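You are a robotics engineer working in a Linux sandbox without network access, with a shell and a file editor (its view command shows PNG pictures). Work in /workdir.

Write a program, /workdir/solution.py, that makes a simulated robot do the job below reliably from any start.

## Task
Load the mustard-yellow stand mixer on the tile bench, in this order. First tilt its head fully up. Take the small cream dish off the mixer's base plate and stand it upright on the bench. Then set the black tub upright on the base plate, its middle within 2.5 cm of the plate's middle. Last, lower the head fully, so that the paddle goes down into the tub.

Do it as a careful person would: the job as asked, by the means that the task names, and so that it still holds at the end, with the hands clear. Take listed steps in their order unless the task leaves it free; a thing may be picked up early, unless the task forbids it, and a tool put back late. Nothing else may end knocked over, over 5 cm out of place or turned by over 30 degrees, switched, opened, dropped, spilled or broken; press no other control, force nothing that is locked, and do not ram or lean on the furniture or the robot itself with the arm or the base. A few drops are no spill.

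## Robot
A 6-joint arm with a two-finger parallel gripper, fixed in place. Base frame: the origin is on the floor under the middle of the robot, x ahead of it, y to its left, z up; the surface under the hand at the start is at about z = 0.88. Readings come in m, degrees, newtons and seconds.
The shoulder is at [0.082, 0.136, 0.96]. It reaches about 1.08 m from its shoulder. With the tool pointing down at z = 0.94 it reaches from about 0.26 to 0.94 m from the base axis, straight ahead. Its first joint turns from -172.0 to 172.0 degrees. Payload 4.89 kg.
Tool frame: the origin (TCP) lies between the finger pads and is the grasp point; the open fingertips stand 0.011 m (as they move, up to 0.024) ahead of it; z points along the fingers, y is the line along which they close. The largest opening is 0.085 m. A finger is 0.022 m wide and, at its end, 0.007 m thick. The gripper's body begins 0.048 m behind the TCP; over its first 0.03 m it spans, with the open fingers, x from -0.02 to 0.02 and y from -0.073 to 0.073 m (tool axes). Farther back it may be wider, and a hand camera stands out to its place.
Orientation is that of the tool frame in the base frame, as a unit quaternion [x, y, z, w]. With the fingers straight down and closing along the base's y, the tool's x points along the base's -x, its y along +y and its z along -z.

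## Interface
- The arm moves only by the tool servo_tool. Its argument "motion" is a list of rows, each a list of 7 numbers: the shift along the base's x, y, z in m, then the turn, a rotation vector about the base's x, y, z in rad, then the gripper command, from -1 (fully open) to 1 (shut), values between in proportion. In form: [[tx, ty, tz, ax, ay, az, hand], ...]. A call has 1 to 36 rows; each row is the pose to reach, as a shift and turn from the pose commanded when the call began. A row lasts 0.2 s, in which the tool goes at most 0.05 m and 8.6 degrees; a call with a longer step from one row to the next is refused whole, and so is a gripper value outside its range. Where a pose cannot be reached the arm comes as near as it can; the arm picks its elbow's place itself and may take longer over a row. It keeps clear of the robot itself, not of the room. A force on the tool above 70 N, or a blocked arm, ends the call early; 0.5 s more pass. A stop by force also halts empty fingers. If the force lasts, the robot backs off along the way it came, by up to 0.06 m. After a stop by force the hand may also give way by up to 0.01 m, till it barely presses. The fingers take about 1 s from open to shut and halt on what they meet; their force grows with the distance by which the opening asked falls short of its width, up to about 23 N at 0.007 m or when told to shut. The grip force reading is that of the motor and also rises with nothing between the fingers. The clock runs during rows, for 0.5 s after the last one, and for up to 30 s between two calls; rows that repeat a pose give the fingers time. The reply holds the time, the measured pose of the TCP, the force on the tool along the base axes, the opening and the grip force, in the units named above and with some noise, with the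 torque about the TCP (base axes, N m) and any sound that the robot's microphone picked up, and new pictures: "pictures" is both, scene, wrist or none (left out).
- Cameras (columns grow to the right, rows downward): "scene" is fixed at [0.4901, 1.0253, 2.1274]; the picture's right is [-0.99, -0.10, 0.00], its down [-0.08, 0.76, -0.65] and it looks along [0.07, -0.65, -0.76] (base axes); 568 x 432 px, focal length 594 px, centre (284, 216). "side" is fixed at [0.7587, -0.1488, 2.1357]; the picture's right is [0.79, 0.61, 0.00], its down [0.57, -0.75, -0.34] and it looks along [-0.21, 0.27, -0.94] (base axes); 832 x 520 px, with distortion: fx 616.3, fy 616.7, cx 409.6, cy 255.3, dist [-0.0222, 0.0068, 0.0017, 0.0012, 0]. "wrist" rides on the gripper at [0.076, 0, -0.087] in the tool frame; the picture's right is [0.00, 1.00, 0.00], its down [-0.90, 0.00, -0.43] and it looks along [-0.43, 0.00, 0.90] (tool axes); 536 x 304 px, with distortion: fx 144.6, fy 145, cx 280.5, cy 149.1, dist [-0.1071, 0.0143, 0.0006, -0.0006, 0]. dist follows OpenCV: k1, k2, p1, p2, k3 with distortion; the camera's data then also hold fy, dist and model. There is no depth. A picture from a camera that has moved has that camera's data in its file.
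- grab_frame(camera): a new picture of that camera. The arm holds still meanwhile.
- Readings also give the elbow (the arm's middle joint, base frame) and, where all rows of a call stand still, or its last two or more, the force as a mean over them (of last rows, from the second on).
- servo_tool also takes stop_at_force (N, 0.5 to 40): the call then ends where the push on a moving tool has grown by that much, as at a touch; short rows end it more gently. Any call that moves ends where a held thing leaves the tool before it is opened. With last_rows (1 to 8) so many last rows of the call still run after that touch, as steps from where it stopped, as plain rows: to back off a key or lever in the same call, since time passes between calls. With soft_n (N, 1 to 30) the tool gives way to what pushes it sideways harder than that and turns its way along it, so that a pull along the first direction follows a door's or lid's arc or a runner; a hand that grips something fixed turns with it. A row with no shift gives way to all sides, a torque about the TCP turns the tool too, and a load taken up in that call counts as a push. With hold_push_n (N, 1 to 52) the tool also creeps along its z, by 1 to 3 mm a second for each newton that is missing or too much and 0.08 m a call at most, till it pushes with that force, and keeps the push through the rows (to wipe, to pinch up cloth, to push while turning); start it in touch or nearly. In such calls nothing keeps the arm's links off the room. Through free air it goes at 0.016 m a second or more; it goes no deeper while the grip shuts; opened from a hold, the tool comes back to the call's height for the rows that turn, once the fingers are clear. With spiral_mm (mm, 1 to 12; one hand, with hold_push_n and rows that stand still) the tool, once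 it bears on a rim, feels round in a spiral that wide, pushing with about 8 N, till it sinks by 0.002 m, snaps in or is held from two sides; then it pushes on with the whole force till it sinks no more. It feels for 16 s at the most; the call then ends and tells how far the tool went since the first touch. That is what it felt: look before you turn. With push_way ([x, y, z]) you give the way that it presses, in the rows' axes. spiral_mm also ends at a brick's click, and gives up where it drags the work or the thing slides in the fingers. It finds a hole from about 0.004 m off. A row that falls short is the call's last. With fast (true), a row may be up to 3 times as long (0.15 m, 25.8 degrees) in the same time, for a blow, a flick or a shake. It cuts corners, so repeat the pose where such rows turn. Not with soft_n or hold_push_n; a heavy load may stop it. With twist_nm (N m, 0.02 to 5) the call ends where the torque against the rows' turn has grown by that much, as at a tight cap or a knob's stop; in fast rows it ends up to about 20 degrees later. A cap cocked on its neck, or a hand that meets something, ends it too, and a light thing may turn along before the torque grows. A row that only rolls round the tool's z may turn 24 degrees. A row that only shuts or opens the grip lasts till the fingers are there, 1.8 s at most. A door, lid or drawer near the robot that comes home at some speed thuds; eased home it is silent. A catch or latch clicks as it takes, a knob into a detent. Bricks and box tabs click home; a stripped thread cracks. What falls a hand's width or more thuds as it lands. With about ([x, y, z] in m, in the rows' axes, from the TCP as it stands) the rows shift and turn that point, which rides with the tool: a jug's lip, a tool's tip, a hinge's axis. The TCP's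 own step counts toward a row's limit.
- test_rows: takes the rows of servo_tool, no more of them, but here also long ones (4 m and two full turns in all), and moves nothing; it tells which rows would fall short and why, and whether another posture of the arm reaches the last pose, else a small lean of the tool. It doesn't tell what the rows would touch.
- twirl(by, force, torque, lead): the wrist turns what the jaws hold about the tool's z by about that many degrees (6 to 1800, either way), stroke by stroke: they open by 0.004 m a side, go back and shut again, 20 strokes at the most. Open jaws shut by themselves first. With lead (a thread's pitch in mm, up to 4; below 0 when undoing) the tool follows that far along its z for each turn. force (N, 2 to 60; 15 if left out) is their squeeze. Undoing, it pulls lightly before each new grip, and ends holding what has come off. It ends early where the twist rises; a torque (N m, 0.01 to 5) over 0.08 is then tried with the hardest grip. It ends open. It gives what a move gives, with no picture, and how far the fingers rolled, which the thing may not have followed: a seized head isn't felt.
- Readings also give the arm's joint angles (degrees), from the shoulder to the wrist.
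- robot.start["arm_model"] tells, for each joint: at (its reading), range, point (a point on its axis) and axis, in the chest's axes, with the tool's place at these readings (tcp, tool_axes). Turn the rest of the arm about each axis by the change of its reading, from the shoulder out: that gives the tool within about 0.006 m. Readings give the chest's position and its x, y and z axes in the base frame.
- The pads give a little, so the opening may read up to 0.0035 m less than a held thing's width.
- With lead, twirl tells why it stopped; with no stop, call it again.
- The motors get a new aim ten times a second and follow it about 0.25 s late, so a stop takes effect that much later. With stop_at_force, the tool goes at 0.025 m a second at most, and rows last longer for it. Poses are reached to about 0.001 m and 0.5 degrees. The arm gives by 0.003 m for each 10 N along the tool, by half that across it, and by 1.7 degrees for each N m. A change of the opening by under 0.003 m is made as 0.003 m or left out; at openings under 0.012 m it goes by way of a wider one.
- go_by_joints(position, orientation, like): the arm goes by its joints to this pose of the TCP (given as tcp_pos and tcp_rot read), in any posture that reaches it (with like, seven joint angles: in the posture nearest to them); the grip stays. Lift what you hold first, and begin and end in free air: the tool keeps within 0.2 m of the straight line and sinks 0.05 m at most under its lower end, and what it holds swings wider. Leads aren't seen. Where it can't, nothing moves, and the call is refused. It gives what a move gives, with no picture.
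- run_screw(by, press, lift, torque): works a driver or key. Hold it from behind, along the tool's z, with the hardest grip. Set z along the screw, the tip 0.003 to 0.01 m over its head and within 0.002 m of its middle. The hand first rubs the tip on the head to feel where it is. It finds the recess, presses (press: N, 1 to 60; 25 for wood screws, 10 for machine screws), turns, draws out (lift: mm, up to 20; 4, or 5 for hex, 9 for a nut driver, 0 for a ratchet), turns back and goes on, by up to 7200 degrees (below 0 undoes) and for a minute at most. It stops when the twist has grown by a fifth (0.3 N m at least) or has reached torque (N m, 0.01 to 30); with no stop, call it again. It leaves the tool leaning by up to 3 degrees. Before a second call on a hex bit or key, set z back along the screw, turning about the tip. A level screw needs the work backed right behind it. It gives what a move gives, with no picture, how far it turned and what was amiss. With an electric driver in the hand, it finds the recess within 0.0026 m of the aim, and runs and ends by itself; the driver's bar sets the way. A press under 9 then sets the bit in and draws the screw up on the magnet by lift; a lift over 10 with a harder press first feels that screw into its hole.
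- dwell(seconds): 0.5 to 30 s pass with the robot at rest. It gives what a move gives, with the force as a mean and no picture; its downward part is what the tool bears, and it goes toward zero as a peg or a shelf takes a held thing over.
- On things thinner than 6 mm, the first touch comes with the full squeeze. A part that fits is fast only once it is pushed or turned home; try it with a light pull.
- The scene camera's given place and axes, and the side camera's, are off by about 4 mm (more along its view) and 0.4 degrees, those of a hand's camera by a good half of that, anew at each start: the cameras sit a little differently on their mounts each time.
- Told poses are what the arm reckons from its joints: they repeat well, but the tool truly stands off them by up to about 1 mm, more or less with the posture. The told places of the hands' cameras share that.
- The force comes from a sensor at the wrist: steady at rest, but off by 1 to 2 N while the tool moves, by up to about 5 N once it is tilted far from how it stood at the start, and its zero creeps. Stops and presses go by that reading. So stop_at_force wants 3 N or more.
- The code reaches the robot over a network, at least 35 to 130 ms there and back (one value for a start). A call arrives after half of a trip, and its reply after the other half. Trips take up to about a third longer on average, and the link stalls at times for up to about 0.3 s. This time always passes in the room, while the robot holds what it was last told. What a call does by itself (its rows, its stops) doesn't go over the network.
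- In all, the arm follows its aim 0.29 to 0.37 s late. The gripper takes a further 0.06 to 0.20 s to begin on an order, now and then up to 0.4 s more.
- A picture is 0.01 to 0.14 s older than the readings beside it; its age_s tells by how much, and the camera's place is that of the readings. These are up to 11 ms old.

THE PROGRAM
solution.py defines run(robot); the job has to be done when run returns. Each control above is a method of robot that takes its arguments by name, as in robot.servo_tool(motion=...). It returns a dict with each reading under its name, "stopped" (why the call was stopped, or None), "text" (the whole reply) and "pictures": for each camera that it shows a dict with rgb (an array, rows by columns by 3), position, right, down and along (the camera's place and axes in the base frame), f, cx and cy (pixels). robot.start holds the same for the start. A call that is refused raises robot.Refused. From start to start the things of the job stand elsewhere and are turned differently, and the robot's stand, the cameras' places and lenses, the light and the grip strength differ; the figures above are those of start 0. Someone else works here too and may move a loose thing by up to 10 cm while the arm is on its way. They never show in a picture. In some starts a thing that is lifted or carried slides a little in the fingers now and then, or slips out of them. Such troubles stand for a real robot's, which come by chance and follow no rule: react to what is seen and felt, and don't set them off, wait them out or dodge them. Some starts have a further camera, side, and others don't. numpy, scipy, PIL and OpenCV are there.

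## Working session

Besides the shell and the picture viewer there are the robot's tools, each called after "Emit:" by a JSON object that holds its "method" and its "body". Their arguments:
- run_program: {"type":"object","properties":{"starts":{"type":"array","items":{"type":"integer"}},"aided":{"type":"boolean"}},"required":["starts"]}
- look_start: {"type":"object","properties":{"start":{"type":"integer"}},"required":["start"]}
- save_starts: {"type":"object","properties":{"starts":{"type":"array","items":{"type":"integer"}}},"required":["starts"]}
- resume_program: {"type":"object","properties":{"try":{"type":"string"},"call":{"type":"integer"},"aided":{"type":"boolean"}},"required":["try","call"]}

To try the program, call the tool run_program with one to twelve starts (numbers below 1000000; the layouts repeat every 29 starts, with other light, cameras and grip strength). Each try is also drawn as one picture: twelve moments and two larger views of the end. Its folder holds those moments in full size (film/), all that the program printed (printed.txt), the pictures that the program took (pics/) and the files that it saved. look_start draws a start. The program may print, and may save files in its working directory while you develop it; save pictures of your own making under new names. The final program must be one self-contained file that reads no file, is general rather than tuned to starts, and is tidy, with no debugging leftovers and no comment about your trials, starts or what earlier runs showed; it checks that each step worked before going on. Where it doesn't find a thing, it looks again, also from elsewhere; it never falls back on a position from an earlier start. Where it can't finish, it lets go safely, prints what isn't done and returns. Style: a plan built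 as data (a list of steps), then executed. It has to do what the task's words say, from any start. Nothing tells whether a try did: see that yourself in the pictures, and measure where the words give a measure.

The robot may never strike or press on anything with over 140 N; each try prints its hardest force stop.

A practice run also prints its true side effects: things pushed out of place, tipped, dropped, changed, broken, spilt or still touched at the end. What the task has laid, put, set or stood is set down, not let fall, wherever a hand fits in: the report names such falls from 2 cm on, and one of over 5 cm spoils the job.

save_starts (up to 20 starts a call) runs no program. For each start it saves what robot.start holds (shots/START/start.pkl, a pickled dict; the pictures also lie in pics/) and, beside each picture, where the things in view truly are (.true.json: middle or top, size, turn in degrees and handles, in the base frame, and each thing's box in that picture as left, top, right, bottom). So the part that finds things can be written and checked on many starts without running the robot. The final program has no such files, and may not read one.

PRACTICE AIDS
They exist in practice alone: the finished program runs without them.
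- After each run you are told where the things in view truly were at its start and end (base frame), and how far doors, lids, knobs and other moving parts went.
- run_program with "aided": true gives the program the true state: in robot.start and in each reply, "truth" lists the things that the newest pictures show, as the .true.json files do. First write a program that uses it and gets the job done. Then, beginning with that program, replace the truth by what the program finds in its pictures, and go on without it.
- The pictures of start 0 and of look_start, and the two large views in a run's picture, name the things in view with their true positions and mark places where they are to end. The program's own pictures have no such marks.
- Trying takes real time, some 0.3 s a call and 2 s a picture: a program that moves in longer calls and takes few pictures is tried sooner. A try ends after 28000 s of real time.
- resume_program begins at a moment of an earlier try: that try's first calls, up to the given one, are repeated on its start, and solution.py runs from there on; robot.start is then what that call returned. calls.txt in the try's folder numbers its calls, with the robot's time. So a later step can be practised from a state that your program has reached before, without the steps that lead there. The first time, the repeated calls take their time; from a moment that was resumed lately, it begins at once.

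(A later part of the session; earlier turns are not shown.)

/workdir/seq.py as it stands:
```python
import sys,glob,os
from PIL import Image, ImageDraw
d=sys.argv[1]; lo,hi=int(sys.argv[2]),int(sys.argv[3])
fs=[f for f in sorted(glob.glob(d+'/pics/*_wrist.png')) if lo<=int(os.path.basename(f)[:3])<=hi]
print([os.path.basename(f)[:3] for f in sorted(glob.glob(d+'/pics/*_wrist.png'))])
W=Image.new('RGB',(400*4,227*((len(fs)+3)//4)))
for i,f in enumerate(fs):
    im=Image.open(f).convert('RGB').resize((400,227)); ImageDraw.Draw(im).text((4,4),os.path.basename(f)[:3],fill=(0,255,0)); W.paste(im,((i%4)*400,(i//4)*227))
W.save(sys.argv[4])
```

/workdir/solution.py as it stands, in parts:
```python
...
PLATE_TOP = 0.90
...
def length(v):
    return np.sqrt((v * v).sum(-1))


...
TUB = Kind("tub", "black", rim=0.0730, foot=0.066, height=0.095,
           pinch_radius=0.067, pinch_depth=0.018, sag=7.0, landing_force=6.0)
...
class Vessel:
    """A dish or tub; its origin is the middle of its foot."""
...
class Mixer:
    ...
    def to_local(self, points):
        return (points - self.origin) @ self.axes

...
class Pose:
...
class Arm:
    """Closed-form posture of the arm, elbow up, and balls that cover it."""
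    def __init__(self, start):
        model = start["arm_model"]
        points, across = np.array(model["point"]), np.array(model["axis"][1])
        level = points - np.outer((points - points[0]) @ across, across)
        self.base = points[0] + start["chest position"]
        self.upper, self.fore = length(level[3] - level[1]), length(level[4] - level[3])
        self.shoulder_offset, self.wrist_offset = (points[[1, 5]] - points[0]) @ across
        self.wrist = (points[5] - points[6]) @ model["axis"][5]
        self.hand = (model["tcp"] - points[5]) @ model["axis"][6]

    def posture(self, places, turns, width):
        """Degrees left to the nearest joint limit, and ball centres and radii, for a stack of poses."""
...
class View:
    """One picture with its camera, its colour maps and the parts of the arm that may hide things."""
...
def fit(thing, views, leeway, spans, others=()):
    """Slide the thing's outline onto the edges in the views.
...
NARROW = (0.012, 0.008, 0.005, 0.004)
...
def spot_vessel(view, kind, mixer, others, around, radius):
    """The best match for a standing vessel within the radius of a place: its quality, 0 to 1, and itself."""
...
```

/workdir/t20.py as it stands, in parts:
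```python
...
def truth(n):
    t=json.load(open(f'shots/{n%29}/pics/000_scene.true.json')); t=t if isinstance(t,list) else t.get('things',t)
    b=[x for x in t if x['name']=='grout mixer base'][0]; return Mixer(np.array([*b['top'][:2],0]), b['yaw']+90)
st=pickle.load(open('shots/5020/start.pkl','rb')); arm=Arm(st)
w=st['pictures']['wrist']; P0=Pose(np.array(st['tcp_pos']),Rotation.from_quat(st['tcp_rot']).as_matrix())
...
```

View /workdir/v/a.png

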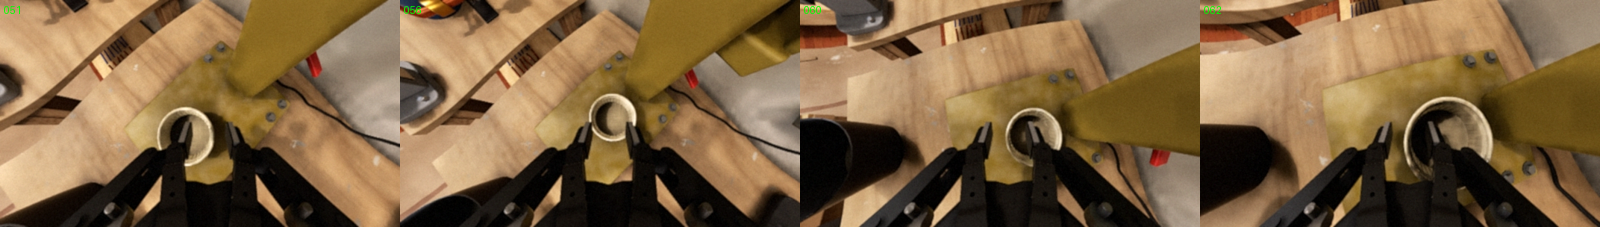

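View /workdir/v/b.png

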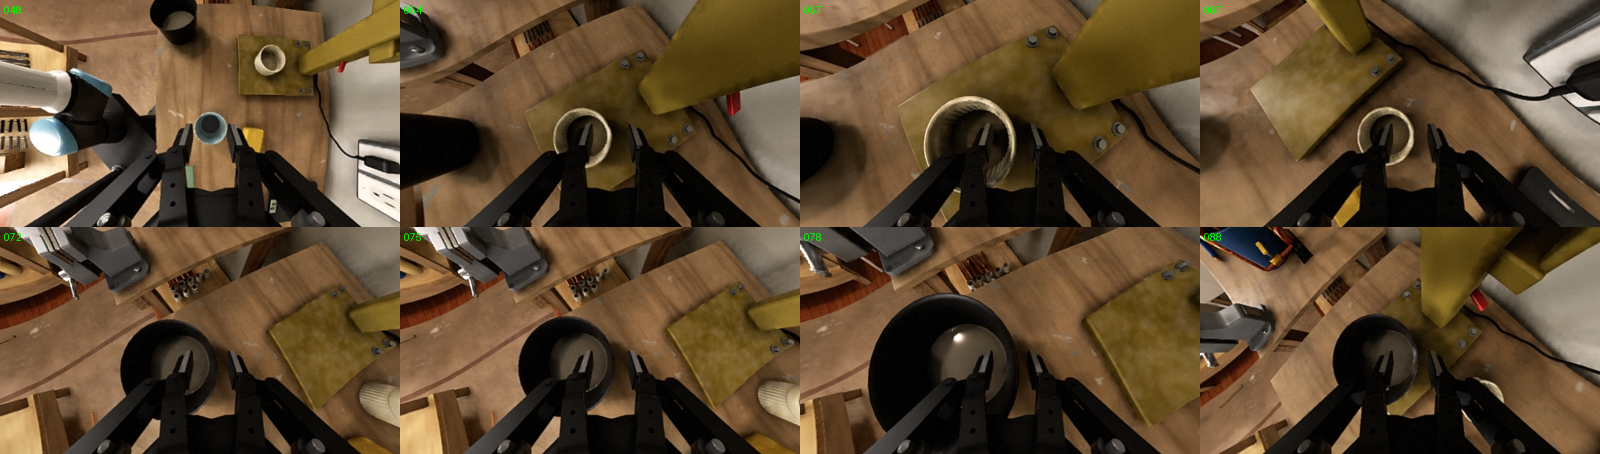

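Emit:
{"method": "run_program", "body": {"starts": [20313,20317,20319,20321,20322,20323,20325,20326,20328,20316]}}

```text
start 20313: the program ran to its end; ended at 187 s after 105 calls; force stops 0; side effects: none; picture: runs/021_start20313/film.png
truly, at the start (base frame, m): grout mixer head middle [0.84, -0.232, 1.175], turned to -0.0 degrees (shut 0.0, open 65.0); ramekin middle [0.799, -0.191, 0.923], turned 135.0 degrees; tile bench top top [0.438, -0.481, 0.88], turned -135.0 degrees; grout tub middle [0.634, 0.124, 0.928], turned -140.0 degrees; grout mixer base top [0.799, -0.191, 0.9], turned -135.0 degrees; water measuring cup middle [0.411, -0.183, 0.935], turned 135.0 degrees; mixing paddle middle [0.799, -0.191, 1.011], turned to -0.0 degrees (shut 0.0, open 360.0)
truly, at the end (base frame, m): grout mixer head middle [0.84, -0.232, 1.175], turned to -0.0 degrees (shut 0.0, open 65.0); ramekin middle [0.574, -0.153, 0.903], turned 132.0 degrees; tile bench top top [0.438, -0.481, 0.88], turned -135.0 degrees; grout tub middle [0.782, -0.181, 0.948], turned -166.0 degrees; grout mixer base top [0.799, -0.191, 0.9], turned -135.0 degrees; mixing paddle middle [0.799, -0.191, 1.011], turned to -0.0 degrees (shut 0.0, open 360.0); water measuring cup middle [0.411, -0.183, 0.935], turned 135.0 degrees; grout mixer switch middle [0.878, -0.338, 1.024], turned to -0.0 degrees (shut 0.0, open 48.0); grout sponge middle [0.559, -0.347, 0.903]
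truly, parts that move: grout mixer head turns from 0 (shut) to 65 (open) degrees: -0 at the start, -0 to 65 on the way, -0 at the end; mixing paddle turns from 0 (shut) to 360 (open) degrees: -0 at the start, -0 to -0 on the way, -0 at the end; grout mixer switch turns from 0 (shut) to 48 (open) degrees: -0 at the start, -0 to -0 on the way, -0 at the end; scoring carriage slides from 0 (shut) to 300 (open) mm: 0 at the start, 0 to 0 on the way, 0 at the end; sprung stem of the scoring wheel slides from 0 (shut) to 4 (open) mm: -0 at the start, -0 to -0 on the way, -0 at the end; kitchen scale tare button slides from 0 (shut) to 2 (open) mm: -0 at the start, -0 to -0 on the way, -0 at the end; vice jaw slides from 0 (shut) to 80 (open) mm: -0 at the start, -0 to -0 on the way, -0 at the end; vice screw bar turns from 0 (shut) to 200 (open) degrees: -0 at the start, -0 to -0 on the way, -0 at the end
Trying to set the tub on the plate: the tub did not get there: stopped in row 15: the force on the tool changed by as much as was asked; the commanded pose now lies on the row's line, as far along as the tool got
The mixer is loaded.

start 20317: the program ran to its end; ended at 169 s after 91 calls; force stops 0; side effects: none; picture: runs/021_start20317/film.png
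truly, at the start (base frame, m): grout mixer head middle [0.734, -0.338, 1.175], turned to -0.0 degrees (shut 0.0, open 65.0); ramekin middle [0.693, -0.297, 0.923], turned 135.0 degrees; tile bench top top [0.332, -0.587, 0.88], turned -135.0 degrees; grout tub middle [0.581, -0.018, 0.928], turned 143.0 degrees; grout mixer base top [0.693, -0.297, 0.9], turned -135.0 degrees; vice jaw middle [0.763, 0.326, 0.95], slid to -0.0 (shut 0.0, open 0.08); vice screw bar middle [0.711, 0.378, 0.926], turned to -0.0 degrees (shut 0.0, open 200.0); water measuring cup middle [0.45, -0.144, 0.935], turned 135.0 degrees
truly, at the end (base frame, m): grout mixer head middle [0.734, -0.338, 1.175], turned to -0.0 degrees (shut 0.0, open 65.0); ramekin middle [0.46, -0.278, 0.903], turned 153.0 degrees; tile bench top top [0.332, -0.587, 0.88], turned -135.0 degrees; grout tub middle [0.688, -0.296, 0.948], turned 98.0 degrees; grout mixer base top [0.693, -0.297, 0.9], turned -135.0 degrees; mixing paddle middle [0.693, -0.297, 1.011], turned to -0.0 degrees (shut 0.0, open 360.0); water measuring cup middle [0.45, -0.144, 0.935], turned 135.0 degrees; grout mixer switch middle [0.772, -0.444, 1.024], turned to -0.0 degrees (shut 0.0, open 48.0); grout sponge middle [0.453, -0.453, 0.903]
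truly, parts that move: grout mixer head turns from 0 (shut) to 65 (open) degrees: -0 at the start, -0 to 65 on the way, -0 at the end; vice jaw slides from 0 (shut) to 80 (open) mm: -0 at the start, -0 to -0 on the way, -0 at the end; vice screw bar turns from 0 (shut) to 200 (open) degrees: -0 at the start, -0 to -0 on the way, -0 at the end; mixing paddle turns from 0 (shut) to 360 (open) degrees: -0 at the start, -0 to -0 on the way, -0 at the end; grout mixer switch turns from 0 (shut) to 48 (open) degrees: -0 at the start, -0 to -0 on the way, -0 at the end; scoring carriage slides from 0 (shut) to 300 (open) mm: 0 at the start, 0 to 0 on the way, 0 at the end; kitchen scale tare button slides from 0 (shut) to 2 (open) mm: -0 at the start, -0 to -0 on the way, -0 at the end
The mixer is loaded.

start 20319: the program ran to its end; ended at 166 s after 93 calls; force stops 0; side effects: none; picture: runs/021_start20319/film.png
truly, at the start (base frame, m): grout mixer head middle [0.758, 0.28, 1.175], turned to -0.0 degrees (shut 0.0, open 65.0); ramekin middle [0.7, 0.28, 0.923], turned 180.0 degrees; tile bench top top [0.65, -0.18, 0.88], turned -90.0 degrees; grout tub middle [0.458, 0.212, 0.928], turned 10.0 degrees; water measuring cup middle [0.42, 0.022, 0.935], turned 180.0 degrees; wall tile middle [0.82, -0.046, 1.364], turned -91.0 degrees; grout sponge middle [0.64, 0.0, 0.903]; wall tile middle [0.821, -0.046, 1.372], turned -90.0 degrees; wall tile middle [0.819, -0.047, 1.38], turned -89.0 degrees; wall tile middle [0.821, -0.048, 1.388], turned -89.0 degrees; wall tile middle [0.82, -0.048, 1.396], turned -89.0 degrees; mixing paddle middle [0.7, 0.28, 1.011], turned to -0.0 degrees (shut 0.0, open 360.0); marked green tile middle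 [0.4, -0.16, 0.884], turned -90.0 degrees; wall tile middle [0.82, -0.219, 1.364], turned -91.0 degrees; wall tile middle [0.823, -0.217, 1.372], turned -89.0 degrees; wall tile middle [0.822, -0.219, 1.38], turned -89.0 degrees
truly, at the end (base frame, m): grout mixer head middle [0.758, 0.28, 1.175], turned to -0.0 degrees (shut 0.0, open 65.0); ramekin middle [0.771, 0.086, 0.903], turned -172.0 degrees; tile bench top top [0.65, -0.18, 0.88], turned -90.0 degrees; grout tub middle [0.689, 0.286, 0.948], turned -21.0 degrees; grout mixer base top [0.7, 0.28, 0.9], turned -90.0 degrees; mixing paddle middle [0.7, 0.28, 1.011], turned to -0.0 degrees (shut 0.0, open 360.0); water measuring cup middle [0.42, 0.022, 0.935], turned 180.0 degrees; grout mixer switch middle [0.86, 0.232, 1.024], turned to -0.0 degrees (shut 0.0, open 48.0); grout sponge middle [0.64, 0.0, 0.903]
truly, parts that move: grout mixer head turns from 0 (shut) to 65 (open) degrees: -0 at the start, -0 to 65 on the way, -0 at the end; mixing paddle turns from 0 (shut) to 360 (open) degrees: -0 at the start, -0 to -0 on the way, -0 at the end; grout mixer switch turns from 0 (shut) to 48 (open) degrees: -0 at the start, -0 to -0 on the way, -0 at the end; scoring carriage slides from 0 (shut) to 300 (open) mm: 0 at the start, 0 to 0 on the way, 0 at the end; kitchen scale tare button slides from 0 (shut) to 2 (open) mm: -0 at the start, -0 to -0 on the way, -0 at the end
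The mixer is loaded.

start 20321: the program ran to its end; ended at 160 s after 90 calls; force stops 0; side effects: none; picture: runs/021_start20321/film.png
truly, at the start (base frame, m): grout mixer head middle [0.734, -0.338, 1.175], turned to -0.0 degrees (shut 0.0, open 65.0); ramekin middle [0.693, -0.297, 0.923], turned 135.0 degrees; tile bench top top [0.332, -0.587, 0.88], turned -135.0 degrees; grout tub middle [0.489, -0.118, 0.928], turned -65.0 degrees; grout mixer base top [0.693, -0.297, 0.9], turned -135.0 degrees; vice jaw middle [0.763, 0.326, 0.95], slid to -0.0 (shut 0.0, open 0.08); vice screw bar middle [0.711, 0.378, 0.926], turned to -0.0 degrees (shut 0.0, open 200.0)
truly, at the end (base frame, m): grout mixer head middle [0.734, -0.338, 1.175], turned to -0.0 degrees (shut 0.0, open 65.0); ramekin middle [0.606, -0.491, 0.903], turned 131.0 degrees; tile bench top top [0.332, -0.587, 0.88], turned -135.0 degrees; grout tub middle [0.689, -0.292, 0.948], turned -110.0 degrees; grout mixer base top [0.693, -0.297, 0.9], turned -135.0 degrees; mixing paddle middle [0.693, -0.297, 1.011], turned to -0.0 degrees (shut 0.0, open 360.0); water measuring cup middle [0.373, -0.221, 0.935], turned 135.0 degrees; grout mixer switch middle [0.772, -0.444, 1.024], turned to -0.0 degrees (shut 0.0, open 48.0); grout sponge middle [0.453, -0.453, 0.903]
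truly, parts that move: grout mixer head turns from 0 (shut) to 65 (open) degrees: -0 at the start, -0 to 65 on the way, -0 at the end; vice jaw slides from 0 (shut) to 80 (open) mm: -0 at the start, -0 to -0 on the way, -0 at the end; vice screw bar turns from 0 (shut) to 200 (open) degrees: -0 at the start, -0 to -0 on the way, -0 at the end; mixing paddle turns from 0 (shut) to 360 (open) degrees: -0 at the start, -0 to -0 on the way, -0 at the end; grout mixer switch turns from 0 (shut) to 48 (open) degrees: -0 at the start, -0 to -0 on the way, -0 at the end; scoring carriage slides from 0 (shut) to 300 (open) mm: 0 at the start, 0 to 0 on the way, 0 at the end; sprung stem of the scoring wheel slides from 0 (shut) to 4 (open) mm: -0 at the start, -0 to -0 on the way, -0 at the end; kitchen scale tare button slides from 0 (shut) to 2 (open) mm: -0 at the start, -0 to -0 on the way, -0 at the end
The mixer is loaded.

start 20322: the program ran to its end; ended at 185 s after 97 calls; force stops 0; side effects: none; picture: runs/021_start20322/film.png
truly, at the start (base frame, m): grout mixer head middle [0.734, -0.338, 1.175], turned to -0.0 degrees (shut 0.0, open 65.0); ramekin middle [0.693, -0.297, 0.923], turned 135.0 degrees; tile bench top top [0.332, -0.587, 0.88], turned -135.0 degrees; grout tub middle [0.67, 0.009, 0.928], turned 128.0 degrees; grout mixer base top [0.693, -0.297, 0.9], turned -135.0 degrees; vice jaw middle [0.763, 0.326, 0.95], slid to -0.0 (shut 0.0, open 0.08); vice screw bar middle [0.711, 0.378, 0.926], turned to -0.0 degrees (shut 0.0, open 200.0); water measuring cup middle [0.461, -0.133, 0.935], turned 135.0 degrees
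truly, at the end (base frame, m): grout mixer head middle [0.734, -0.338, 1.175], turned to -0.0 degrees (shut 0.0, open 65.0); ramekin middle [0.458, -0.272, 0.903], turned 139.0 degrees; tile bench top top [0.332, -0.587, 0.88], turned -135.0 degrees; grout tub middle [0.685, -0.289, 0.948], turned 112.0 degrees; grout mixer base top [0.693, -0.297, 0.9], turned -135.0 degrees; water measuring cup middle [0.461, -0.133, 0.935], turned 135.0 degrees; mixing paddle middle [0.693, -0.297, 1.011], turned to -0.0 degrees (shut 0.0, open 360.0); grout mixer switch middle [0.772, -0.444, 1.024], turned to -0.0 degrees (shut 0.0, open 48.0); grout sponge middle [0.453, -0.453, 0.903]
truly, parts that move: grout mixer head turns from 0 (shut) to 65 (open) degrees: -0 at the start, -0 to 65 on the way, -0 at the end; vice jaw slides from 0 (shut) to 80 (open) mm: -0 at the start, -0 to -0 on the way, -0 at the end; vice screw bar turns from 0 (shut) to 200 (open) degrees: -0 at the start, -0 to -0 on the way, -0 at the end; mixing paddle turns from 0 (shut) to 360 (open) degrees: -0 at the start, -0 to -0 on the way, -0 at the end; grout mixer switch turns from 0 (shut) to 48 (open) degrees: -0 at the start, -0 to -0 on the way, -0 at the end; scoring carriage slides from 0 (shut) to 300 (open) mm: 0 at the start, 0 to 0 on the way, 0 at the end; sprung stem of the scoring wheel slides from 0 (shut) to 4 (open) mm: -0 at the start, -0 to -0 on the way, -0 at the end; kitchen scale tare button slides from 0 (shut) to 2 (open) mm: -0 at the start, -0 to -0 on the way, -0 at the end
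The mixer is loaded.

start 20323: the program ran to its end; ended at 166 s after 92 calls; force stops 0; side effects: none; picture: runs/021_start20323/film.png
truly, at the start (base frame, m): grout mixer head middle [0.734, -0.338, 1.175], turned to -0.0 degrees (shut 0.0, open 65.0); ramekin middle [0.693, -0.297, 0.923], turned 135.0 degrees; tile bench top top [0.332, -0.587, 0.88], turned -135.0 degrees; grout tub middle [0.517, -0.138, 0.928], turned -136.0 degrees; grout mixer base top [0.693, -0.297, 0.9], turned -135.0 degrees; vice jaw middle [0.763, 0.326, 0.95], slid to -0.0 (shut 0.0, open 0.08); vice screw bar middle [0.711, 0.378, 0.926], turned to -0.0 degrees (shut 0.0, open 200.0)
truly, at the end (base frame, m): grout mixer head middle [0.734, -0.338, 1.175], turned to -0.0 degrees (shut 0.0, open 65.0); ramekin middle [0.613, -0.496, 0.903], turned 124.0 degrees; tile bench top top [0.332, -0.587, 0.88], turned -135.0 degrees; grout tub middle [0.687, -0.29, 0.948], turned -134.0 degrees; grout mixer base top [0.693, -0.297, 0.9], turned -135.0 degrees; mixing paddle middle [0.693, -0.297, 1.011], turned to -0.0 degrees (shut 0.0, open 360.0); water measuring cup middle [0.288, -0.306, 0.935], turned 135.0 degrees; grout mixer switch middle [0.772, -0.444, 1.024], turned to -0.0 degrees (shut 0.0, open 48.0); grout sponge middle [0.453, -0.453, 0.903]
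truly, parts that move: grout mixer head turns from 0 (shut) to 65 (open) degrees: -0 at the start, -0 to 65 on the way, -0 at the end; vice jaw slides from 0 (shut) to 80 (open) mm: -0 at the start, -0 to -0 on the way, -0 at the end; vice screw bar turns from 0 (shut) to 200 (open) degrees: -0 at the start, -0 to -0 on the way, -0 at the end; mixing paddle turns from 0 (shut) to 360 (open) degrees: -0 at the start, -0 to -0 on the way, -0 at the end; grout mixer switch turns from 0 (shut) to 48 (open) degrees: -0 at the start, -0 to -0 on the way, -0 at the end; scoring carriage slides from 0 (shut) to 300 (open) mm: 0 at the start, 0 to 0 on the way, 0 at the end; kitchen scale tare button slides from 0 (shut) to 2 (open) mm: -0 at the start, -0 to -0 on the way, -0 at the end
The mixer is loaded.

start 20325: the program ran to its end; ended at 175 s after 94 calls; force stops 0; side effects: none; picture: runs/021_start20325/film.png
truly, at the start (base frame, m): grout mixer head middle [0.734, -0.338, 1.175], turned to -0.0 degrees (shut 0.0, open 65.0); ramekin middle [0.693, -0.297, 0.923], turned 135.0 degrees; tile bench top top [0.332, -0.587, 0.88], turned -135.0 degrees; grout tub middle [0.525, 0.003, 0.928], turned -30.0 degrees; grout mixer base top [0.693, -0.297, 0.9], turned -135.0 degrees; vice jaw middle [0.763, 0.326, 0.95], slid to -0.0 (shut 0.0, open 0.08); vice screw bar middle [0.711, 0.378, 0.926], turned to -0.0 degrees (shut 0.0, open 200.0)
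truly, at the end (base frame, m): grout mixer head middle [0.734, -0.338, 1.175], turned to -0.0 degrees (shut 0.0, open 65.0); ramekin middle [0.609, -0.491, 0.903], turned 129.0 degrees; tile bench top top [0.332, -0.587, 0.88], turned -135.0 degrees; grout tub middle [0.689, -0.294, 0.948], turned -44.0 degrees; grout mixer base top [0.693, -0.297, 0.9], turned -135.0 degrees; mixing paddle middle [0.693, -0.297, 1.011], turned to -0.0 degrees (shut 0.0, open 360.0); water measuring cup middle [0.421, -0.173, 0.935], turned 135.0 degrees; grout mixer switch middle [0.772, -0.444, 1.024], turned to -0.0 degrees (shut 0.0, open 48.0); grout sponge middle [0.453, -0.453, 0.903]
truly, parts that move: grout mixer head turns from 0 (shut) to 65 (open) degrees: -0 at the start, -0 to 65 on the way, -0 at the end; vice jaw slides from 0 (shut) to 80 (open) mm: -0 at the start, -0 to -0 on the way, -0 at the end; vice screw bar turns from 0 (shut) to 200 (open) degrees: -0 at the start, -0 to -0 on the way, -0 at the end; mixing paddle turns from 0 (shut) to 360 (open) degrees: -0 at the start, -0 to -0 on the way, -0 at the end; grout mixer switch turns from 0 (shut) to 48 (open) degrees: -0 at the start, -0 to -0 on the way, -0 at the end; scoring carriage slides from 0 (shut) to 300 (open) mm: 0 at the start, 0 to 0 on the way, 0 at the end; sprung stem of the scoring wheel slides from 0 (shut) to 4 (open) mm: -0 at the start, -0 to -0 on the way, -0 at the end; kitchen scale tare button slides from 0 (shut) to 2 (open) mm: -0 at the start, -0 to -0 on the way, -0 at the end
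The mixer is loaded.

start 20326: the program ran to its end; ended at 161 s after 92 calls; force stops 0; side effects: none; picture: runs/021_start20326/film.png
truly, at the start (base frame, m): grout mixer head middle [0.804, -0.338, 1.175], turned to -0.0 degrees (shut 0.0, open 65.0); ramekin middle [0.764, -0.297, 0.923], turned 135.0 degrees; tile bench top top [0.403, -0.587, 0.88], turned -135.0 degrees; grout tub middle [0.636, -0.121, 0.928], turned -148.0 degrees; grout mixer base top [0.764, -0.297, 0.9], turned -135.0 degrees
truly, at the end (base frame, m): grout mixer head middle [0.804, -0.338, 1.175], turned to -0.0 degrees (shut 0.0, open 65.0); ramekin middle [0.671, -0.48, 0.903], turned 124.0 degrees; tile bench top top [0.403, -0.587, 0.88], turned -135.0 degrees; grout tub middle [0.759, -0.289, 0.948], turned -149.0 degrees; grout mixer base top [0.764, -0.297, 0.9], turned -135.0 degrees; mixing paddle middle [0.764, -0.297, 1.011], turned to -0.0 degrees (shut 0.0, open 360.0); water measuring cup middle [0.356, -0.309, 0.935], turned 135.0 degrees; grout mixer switch middle [0.843, -0.444, 1.024], turned to -0.0 degrees (shut 0.0, open 48.0); grout sponge middle [0.523, -0.453, 0.903]
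truly, parts that move: grout mixer head turns from 0 (shut) to 65 (open) degrees: -0 at the start, -0 to 65 on the way, -0 at the end; mixing paddle turns from 0 (shut) to 360 (open) degrees: -0 at the start, -0 to -0 on the way, -0 at the end; grout mixer switch turns from 0 (shut) to 48 (open) degrees: -0 at the start, -0 to -0 on the way, -0 at the end; scoring carriage slides from 0 (shut) to 300 (open) mm: 0 at the start, 0 to 0 on the way, 0 at the end; sprung stem of the scoring wheel slides from 0 (shut) to 4 (open) mm: -0 at the start, -0 to -0 on the way, -0 at the end; kitchen scale tare button slides from 0 (shut) to 2 (open) mm: -0 at the start, -0 to -0 on the way, -0 at the end
The mixer is loaded.

start 20328: the program ran to its end; ended at 180 s after 103 calls; force stops 0; side effects: none; picture: runs/021_start20328/film.png
truly, at the start (base frame, m): grout mixer head middle [0.804, -0.338, 1.175], turned to -0.0 degrees (shut 0.0, open 65.0); ramekin middle [0.764, -0.297, 0.923], turned 135.0 degrees; tile bench top top [0.403, -0.587, 0.88], turned -135.0 degrees; grout tub middle [0.649, -0.016, 0.928], turned -122.0 degrees; grout mixer base top [0.764, -0.297, 0.9], turned -135.0 degrees
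truly, at the end (base frame, m): grout mixer head middle [0.804, -0.338, 1.175], turned to -0.0 degrees (shut 0.0, open 65.0); ramekin middle [0.68, -0.492, 0.903], turned 129.0 degrees; tile bench top top [0.403, -0.587, 0.88], turned -135.0 degrees; grout tub middle [0.76, -0.292, 0.948], turned -141.0 degrees; grout mixer base top [0.764, -0.297, 0.9], turned -135.0 degrees; mixing paddle middle [0.764, -0.297, 1.011], turned to -0.0 degrees (shut 0.0, open 360.0); water measuring cup middle [0.395, -0.27, 0.935], turned 135.0 degrees; grout mixer switch middle [0.843, -0.444, 1.024], turned to -0.0 degrees (shut 0.0, open 48.0); grout sponge middle [0.523, -0.453, 0.903]
truly, parts that move: grout mixer head turns from 0 (shut) to 65 (open) degrees: -0 at the start, -0 to 65 on the way, -0 at the end; mixing paddle turns from 0 (shut) to 360 (open) degrees: -0 at the start, -0 to -0 on the way, -0 at the end; grout mixer switch turns from 0 (shut) to 48 (open) degrees: -0 at the start, -0 to -0 on the way, -0 at the end; scoring carriage slides from 0 (shut) to 300 (open) mm: 0 at the start, 0 to 0 on the way, 0 at the end; kitchen scale tare button slides from 0 (shut) to 2 (open) mm: -0 at the start, -0 to -0 on the way, -0 at the end; vice jaw slides from 0 (shut) to 80 (open) mm: -0 at the start, -0 to -0 on the way, -0 at the end
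The mixer is loaded.

start 20316: the program ran to its end; ended at 165 s after 93 calls; force stops 0; side effects: none; picture: runs/021_start20316/film.png
truly, at the start (base frame, m): grout mixer head middle [0.338, 0.804, 1.175], turned to -0.0 degrees (shut 0.0, open 65.0); ramekin middle [0.297, 0.764, 0.923], turned -135.0 degrees; tile bench top top [0.587, 0.403, 0.88], turned -45.0 degrees; grout tub middle [0.028, 0.747, 0.928], turned -157.0 degrees; grout mixer base top [0.297, 0.764, 0.9], turned -45.0 degrees; scoring carriage middle [0.605, 0.173, 1.011], slid to 0.0 (shut 0.0, open 0.3); marked green tile middle [0.396, 0.24, 0.884], turned -45.0 degrees; sprung stem of the scoring wheel middle [0.605, 0.173, 0.948], slid to -0.0 (shut 0.0, open 0.004)
truly, at the end (base frame, m): grout mixer head middle [0.338, 0.804, 1.175], turned to -0.0 degrees (shut 0.0, open 65.0); ramekin middle [0.255, 0.542, 0.903], turned -121.0 degrees; tile bench top top [0.587, 0.403, 0.88], turned -45.0 degrees; grout tub middle [0.287, 0.75, 0.948], turned 176.0 degrees; grout mixer base top [0.297, 0.764, 0.9], turned -45.0 degrees; water measuring cup middle [0.12, 0.545, 0.935], turned -135.0 degrees; mixing paddle middle [0.297, 0.764, 1.011], turned to -0.0 degrees (shut 0.0, open 360.0); grout mixer switch middle [0.444, 0.843, 1.024], turned to -0.0 degrees (shut 0.0, open 48.0); grout sponge middle [0.453, 0.523, 0.903]
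truly, parts that move: grout mixer head turns from 0 (shut) to 65 (open) degrees: -0 at the start, -0 to 65 on the way, -0 at the end; scoring carriage slides from 0 (shut) to 300 (open) mm: 0 at the start, 0 to 0 on the way, 0 at the end; sprung stem of the scoring wheel slides from 0 (shut) to 4 (open) mm: -0 at the start, -0 to -0 on the way, -0 at the end; mixing paddle turns from 0 (shut) to 360 (open) degrees: -0 at the start, -0 to -0 on the way, -0 at the end; grout mixer switch turns from 0 (shut) to 48 (open) degrees: -0 at the start, -0 to -0 on the way, -0 at the end; kitchen scale tare button slides from 0 (shut) to 2 (open) mm: -0 at the start, -0 to -0 on the way, -0 at the end; vice jaw slides from 0 (shut) to 80 (open) mm: -0 at the start, -0 to -0 on the way, -0 at the end
The mixer is loaded.
```

```bash
cd /workdir; python3 seq.py runs/021_start20313 64 135 v/a.png; sed -n 54,86p runs/021_start20313/calls.txt | tr '\n' ';'
```

```text
['000', '005', '033', '036', '041', '046', '054', '057', '067', '071', '073', '082', '085', '088', '098', '103', '128']
54 96.6 s grab_frame;55 97.2 s test_rows;56 100.3 s servo_tool;57 100.4 s grab_frame;58 104.7 s servo_tool;59 104.8 s grab_frame;60 106.4 s servo_tool;61 108.2 s servo_tool;62 113.4 s servo_tool;63 114.6 s servo_tool;64 116.1 s servo_tool;65 117.4 s servo_tool;66 117.5 s grab_frame;67 118.0 s test_rows;68 119.1 s servo_tool;69 119.2 s grab_frame;70 123.5 s servo_tool;71 123.6 s grab_frame;72 125.3 s servo_tool;73 127.3 s servo_tool;74 135.1 s servo_tool;75 138.5 s servo_tool;76 140.7 s servo_tool;77 142.2 s servo_tool;78 143.5 s servo_tool;79 143.6 s grab_frame;80 144.0 s test_rows;81 149.2 s servo_tool;82 150.6 s servo_tool;83 150.7 s grab_frame;84 152.3 s servo_tool;85 155.1 s servo_tool;86 156.6 s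 servo_tool;
```

View /workdir/v/a.png

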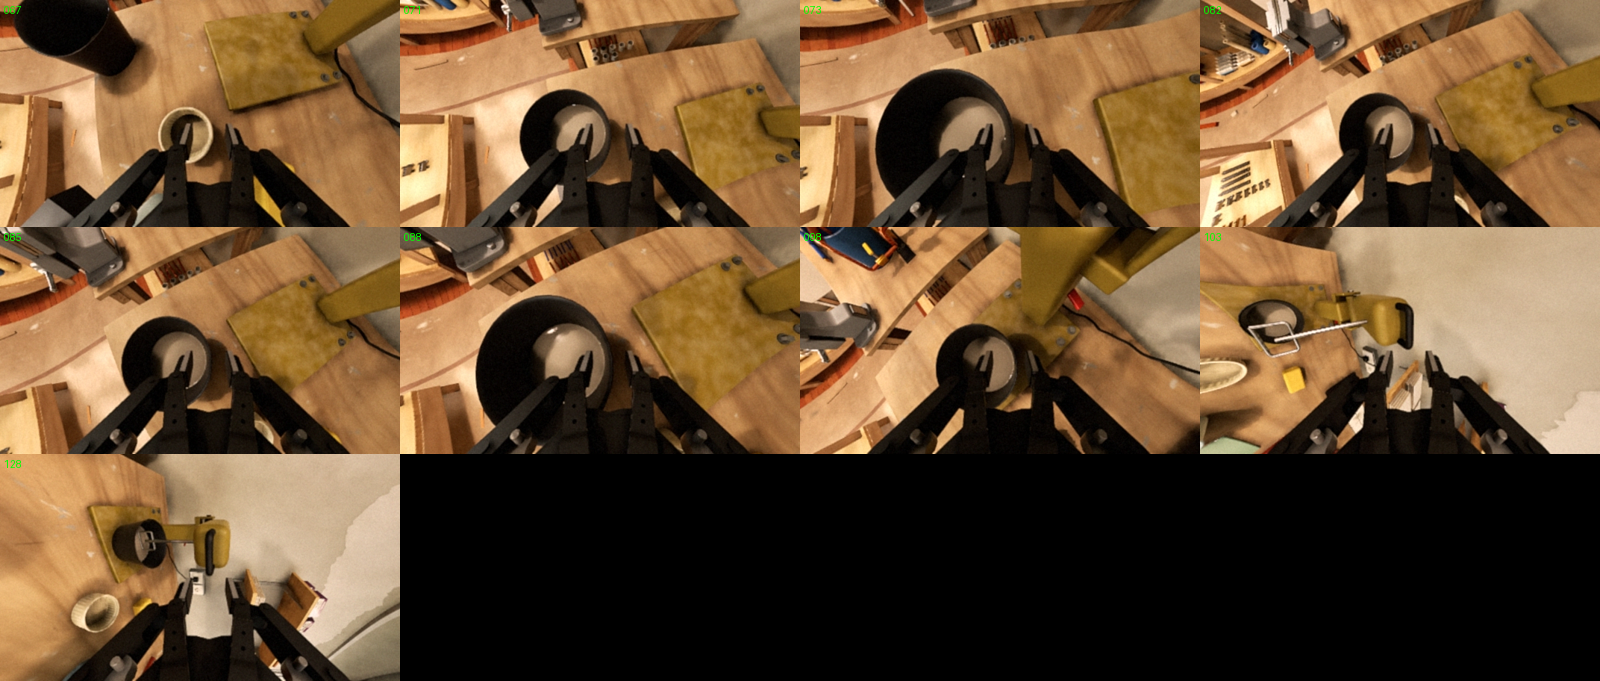

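```bash
cd /workdir; cat > t22.py <<'EOF'
import json, pickle, numpy as np, sys, glob, os
from PIL import Image
exec(open('solution.py').read())
np.set_printoptions(precision=1, suppress=True)
END={8716:(.291,.758),8724:(.289,.759),8703:(.696,.334),8714:(.641,.431),8708:(.739,.49),8710:(.722,-.256),8715:(.763,-.218),8727:(.76,-.223),8720:(.792,.378),8718:(.865,-.187),
14500:(.693,.282),14501:(.693,.282),14502:(.688,.379),14504:(.688,-.292),14505:(.683,-.295),14506:(.696,.277),14507:(.761,-.223),14509:(.742,.336),14511:(.696,.382),14512:(.687,-.292),
20313:(.782,-.181),20317:(.688,-.296),20319:(.689,.286),20321:(.689,-.292),20322:(.685,-.289),20323:(.687,-.29),20325:(.689,-.294),20326:(.759,-.289),20328:(.76,-.292),20316:(.287,.75)}
def load(f):
    j=json.load(open(f.replace('.png','.json'))); j['rgb']=np.array(Image.open(f).convert('RGB')); return j
def truth(n):
    t=json.load(open(f'shots/{n%29}/pics/000_scene.true.json')); t=t if isinstance(t,list) else t.get('things',t)
    b=[x for x in t if x['name']=='grout mixer base'][0]; return Mixer(np.array([*b['top'][:2],0]), b['yaw']+90,65)
st=pickle.load(open('shots/5020/start.pkl','rb')); arm=Arm(st)
w=st['pictures']['wrist']; P0=Pose(np.array(st['tcp_pos']),Rotation.from_quat(st['tcp_rot']).as_matrix())
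rel=np.array([w['right'],w['down'],w['along']])@P0.axes; off=(np.array(w['position'])-P0.place)@P0.axes
def view(f):
    j=load(f); A=np.array([j['right'],j['down'],j['along']]); R=A.T@rel; pl=np.array(j['position'])-R@off
    _,b,r=arm.posture(pl,R,0.04); return View(j,b,r),pl
E=[]
for d in sorted(glob.glob('runs/019*')+glob.glob('runs/02[01]*')):
    n=int(d.split('start')[1]); true=truth(n); tub=Vessel(TUB,np.array([*END[n],PLATE_TOP]),np.eye(3))
    fs=sorted(glob.glob(d+'/pics/*_wrist.png')); vs=[view(f) for f in fs[-5:]]
    v=[v for v,p in vs if p[2]<1.1][-1]
    m=fit(true,[v],dict(x=0.003,y=0.003,yaw=0.5),NARROW,[tub])[0]
    q,t=spot_vessel(v,TUB,m,[],tub.origin,0.13)
    v2=vs[-1][0]; m2=fit(replace(true,tilt=0),[v2],dict(x=0.004,y=0.004,yaw=1,tilt=5),NARROW,[tub])[0]; q2,t2=spot_vessel(v2,TUB,m2,[],tub.origin,0.13)
    T=true.to_local(tub.origin)[:2]*1000; a=m.to_local(t.origin)[:2]*1000; b=m2.to_local(t2.origin)[:2]*1000
    E.append([*T,*(a-T),*(b-T)]); print(n,T,round(length(T),1),'meas err',a-T,'end look err',b-T,round(q2,2))
E=np.array(E); print(E.mean(0),E.std(0))
EOF
python3 t22.py
```

```text
8703 [-4.  4.] 5.7 meas err [0.7 0.4] end look err [ 3.5 -1.2] 0.72
8708 [-11.  10.] 14.9 meas err [-1.3 -0.4] end look err [3.3 0.7] 0.47
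8710 [-8.5 -0. ] 8.5 meas err [0.6 0.1] end look err [ 3.1 -2.2] 0.69
8714 [-9.  1.] 9.1 meas err [1.5 0.3] end look err [ 3.5 -1.9] 0.72
8715 [-6.4  4.9] 8.1 meas err [2.9 0.1] end look err [ 4.3 -1. ] 0.72
8716 [-8.5  0. ] 8.5 meas err [3.  0.7] end look err [ 4.  -0.7] 0.72
8718 [-6.4 -0.7] 6.4 meas err [1.1 0.3] end look err [ 4.1 -0.4] 0.71
8720 [-8. -2.] 8.2 meas err [-0.1 -0. ] end look err [ 3.8 -0.5] 0.77
8724 [-9.2  2.1] 9.4 meas err [2.8 0.4] end look err [ 3.9 -1.3] 0.64
8727 [-4.9 -0.7] 5.0 meas err [-0.1  1. ] end look err [ 3.6 -1.4] 0.77
14500 [-7.  2.] 7.3 meas err [ 1.9 -2.5] end look err [ 4.9 -2. ] 0.78
14501 [-7.  2.] 7.3 meas err [ 0.6 -0.7] end look err [2.9 0. ] 0.72
14502 [-12.  -1.] 12.0 meas err [ 1.6 -1.8] end look err [ 4.  -0.6] 0.65
14504 [-7.1 -0. ] 7.1 meas err [1.6 2.1] end look err [ 4.3 -1.7] 0.77
14505 [-8.5 -5.7] 10.2 meas err [-0.4 -0.5] end look err [ 2.8 -2.9] 0.66
14506 [-4. -3.] 5.0 meas err [-0.6 -1.1] end look err [ 3.1 -1.3] 0.71
14507 [-4.2 -0. ] 4.2 meas err [1.6 0.5] end look err [ 4.2 -1.5] 0.81
14509 [-8.  6.] 10.0 meas err [2.2 3.1] end look err [ 3.  -1.1] 0.74
14511 [-4.  2.] 4.5 meas err [1.6 0.4] end look err [ 3.7 -1.6] 0.75
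14512 [-7.8 -0.7] 7.8 meas err [-0.1 -0.3] end look err [ 3.3 -1.7] 0.72
20313 [-19.1  -4.9] 19.7 meas err [ 1.5 -1.3] end look err [ 3.4 -1.7] 0.67
20316 [-17.   -2.8] 17.2 meas err [ 1.2 -2.4] end look err [ 4.  -1.2] 0.72
20317 [-4.2 -2.8] 5.1 meas err [ 0.9 -0.3] end look err [ 3.9 -1.7] 0.74
20319 [-11.   6.] 12.5 meas err [ 0.9 -0.7] end look err [ 3.2 -0.6] 0.65
20321 [-6.4  0.7] 6.4 meas err [ 2.2 -0.4] end look err [ 3.6 -2.6] 0.72
20322 [-11.3   0. ] 11.3 meas err [0.4 0.2] end look err [ 3.8 -1.7] 0.71
20323 [-9.2  0.7] 9.2 meas err [ 2.1 -0.4] end look err [ 4.3 -1.8] 0.68
20325 [-4.9 -0.7] 5.0 meas err [2.5 1.4] end look err [ 3.7 -0.2] 0.74
20326 [-9.2  2.1] 9.4 meas err [ 1.  -1.8] end look err [ 4.  -2.2] 0.71
20328 [-6.4  0.7] 6.4 meas err [ 1.2 -1. ] end look err [ 3.4 -1.4] 0.7
[-8.1  0.6  1.2 -0.2  3.7 -1.3] [3.5 3.2 1.1 1.2 0.5 0.8]
```

```bash
cd /workdir; cmp solution.py runs/021_start20316/solution.py && cmp solution.py runs/019_start8716/solution.py && echo "same as tried"; grep -nE "open\(|pickle|truth|shim|json|debug|TODO" solution.py; grep -n "print(" solution.py; grep -n "#" solution.py | grep -v -- "# --"
```

```text
same as tried
1119:            print("Not done:", "; ".join(later.words for later in PLAN[PLAN.index(step):]))
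1125:            print(f"Trying to {step.words}: {trouble}")
1126:    print("The mixer is loaded.")
26:# name, low corner, high corner, edge radius, colour of its outline, tilts with the head
39:# Room that the arm stays out of, in mixer axes: the bench under it, the wall behind it, the shelves beside it.
801:# The paddle swings in over the front of the tub's rim, so the tub goes a little ahead of the plate's middle.
804:# Where the hand looks at the bench from, in mixer axes: place, heading, lean.
```

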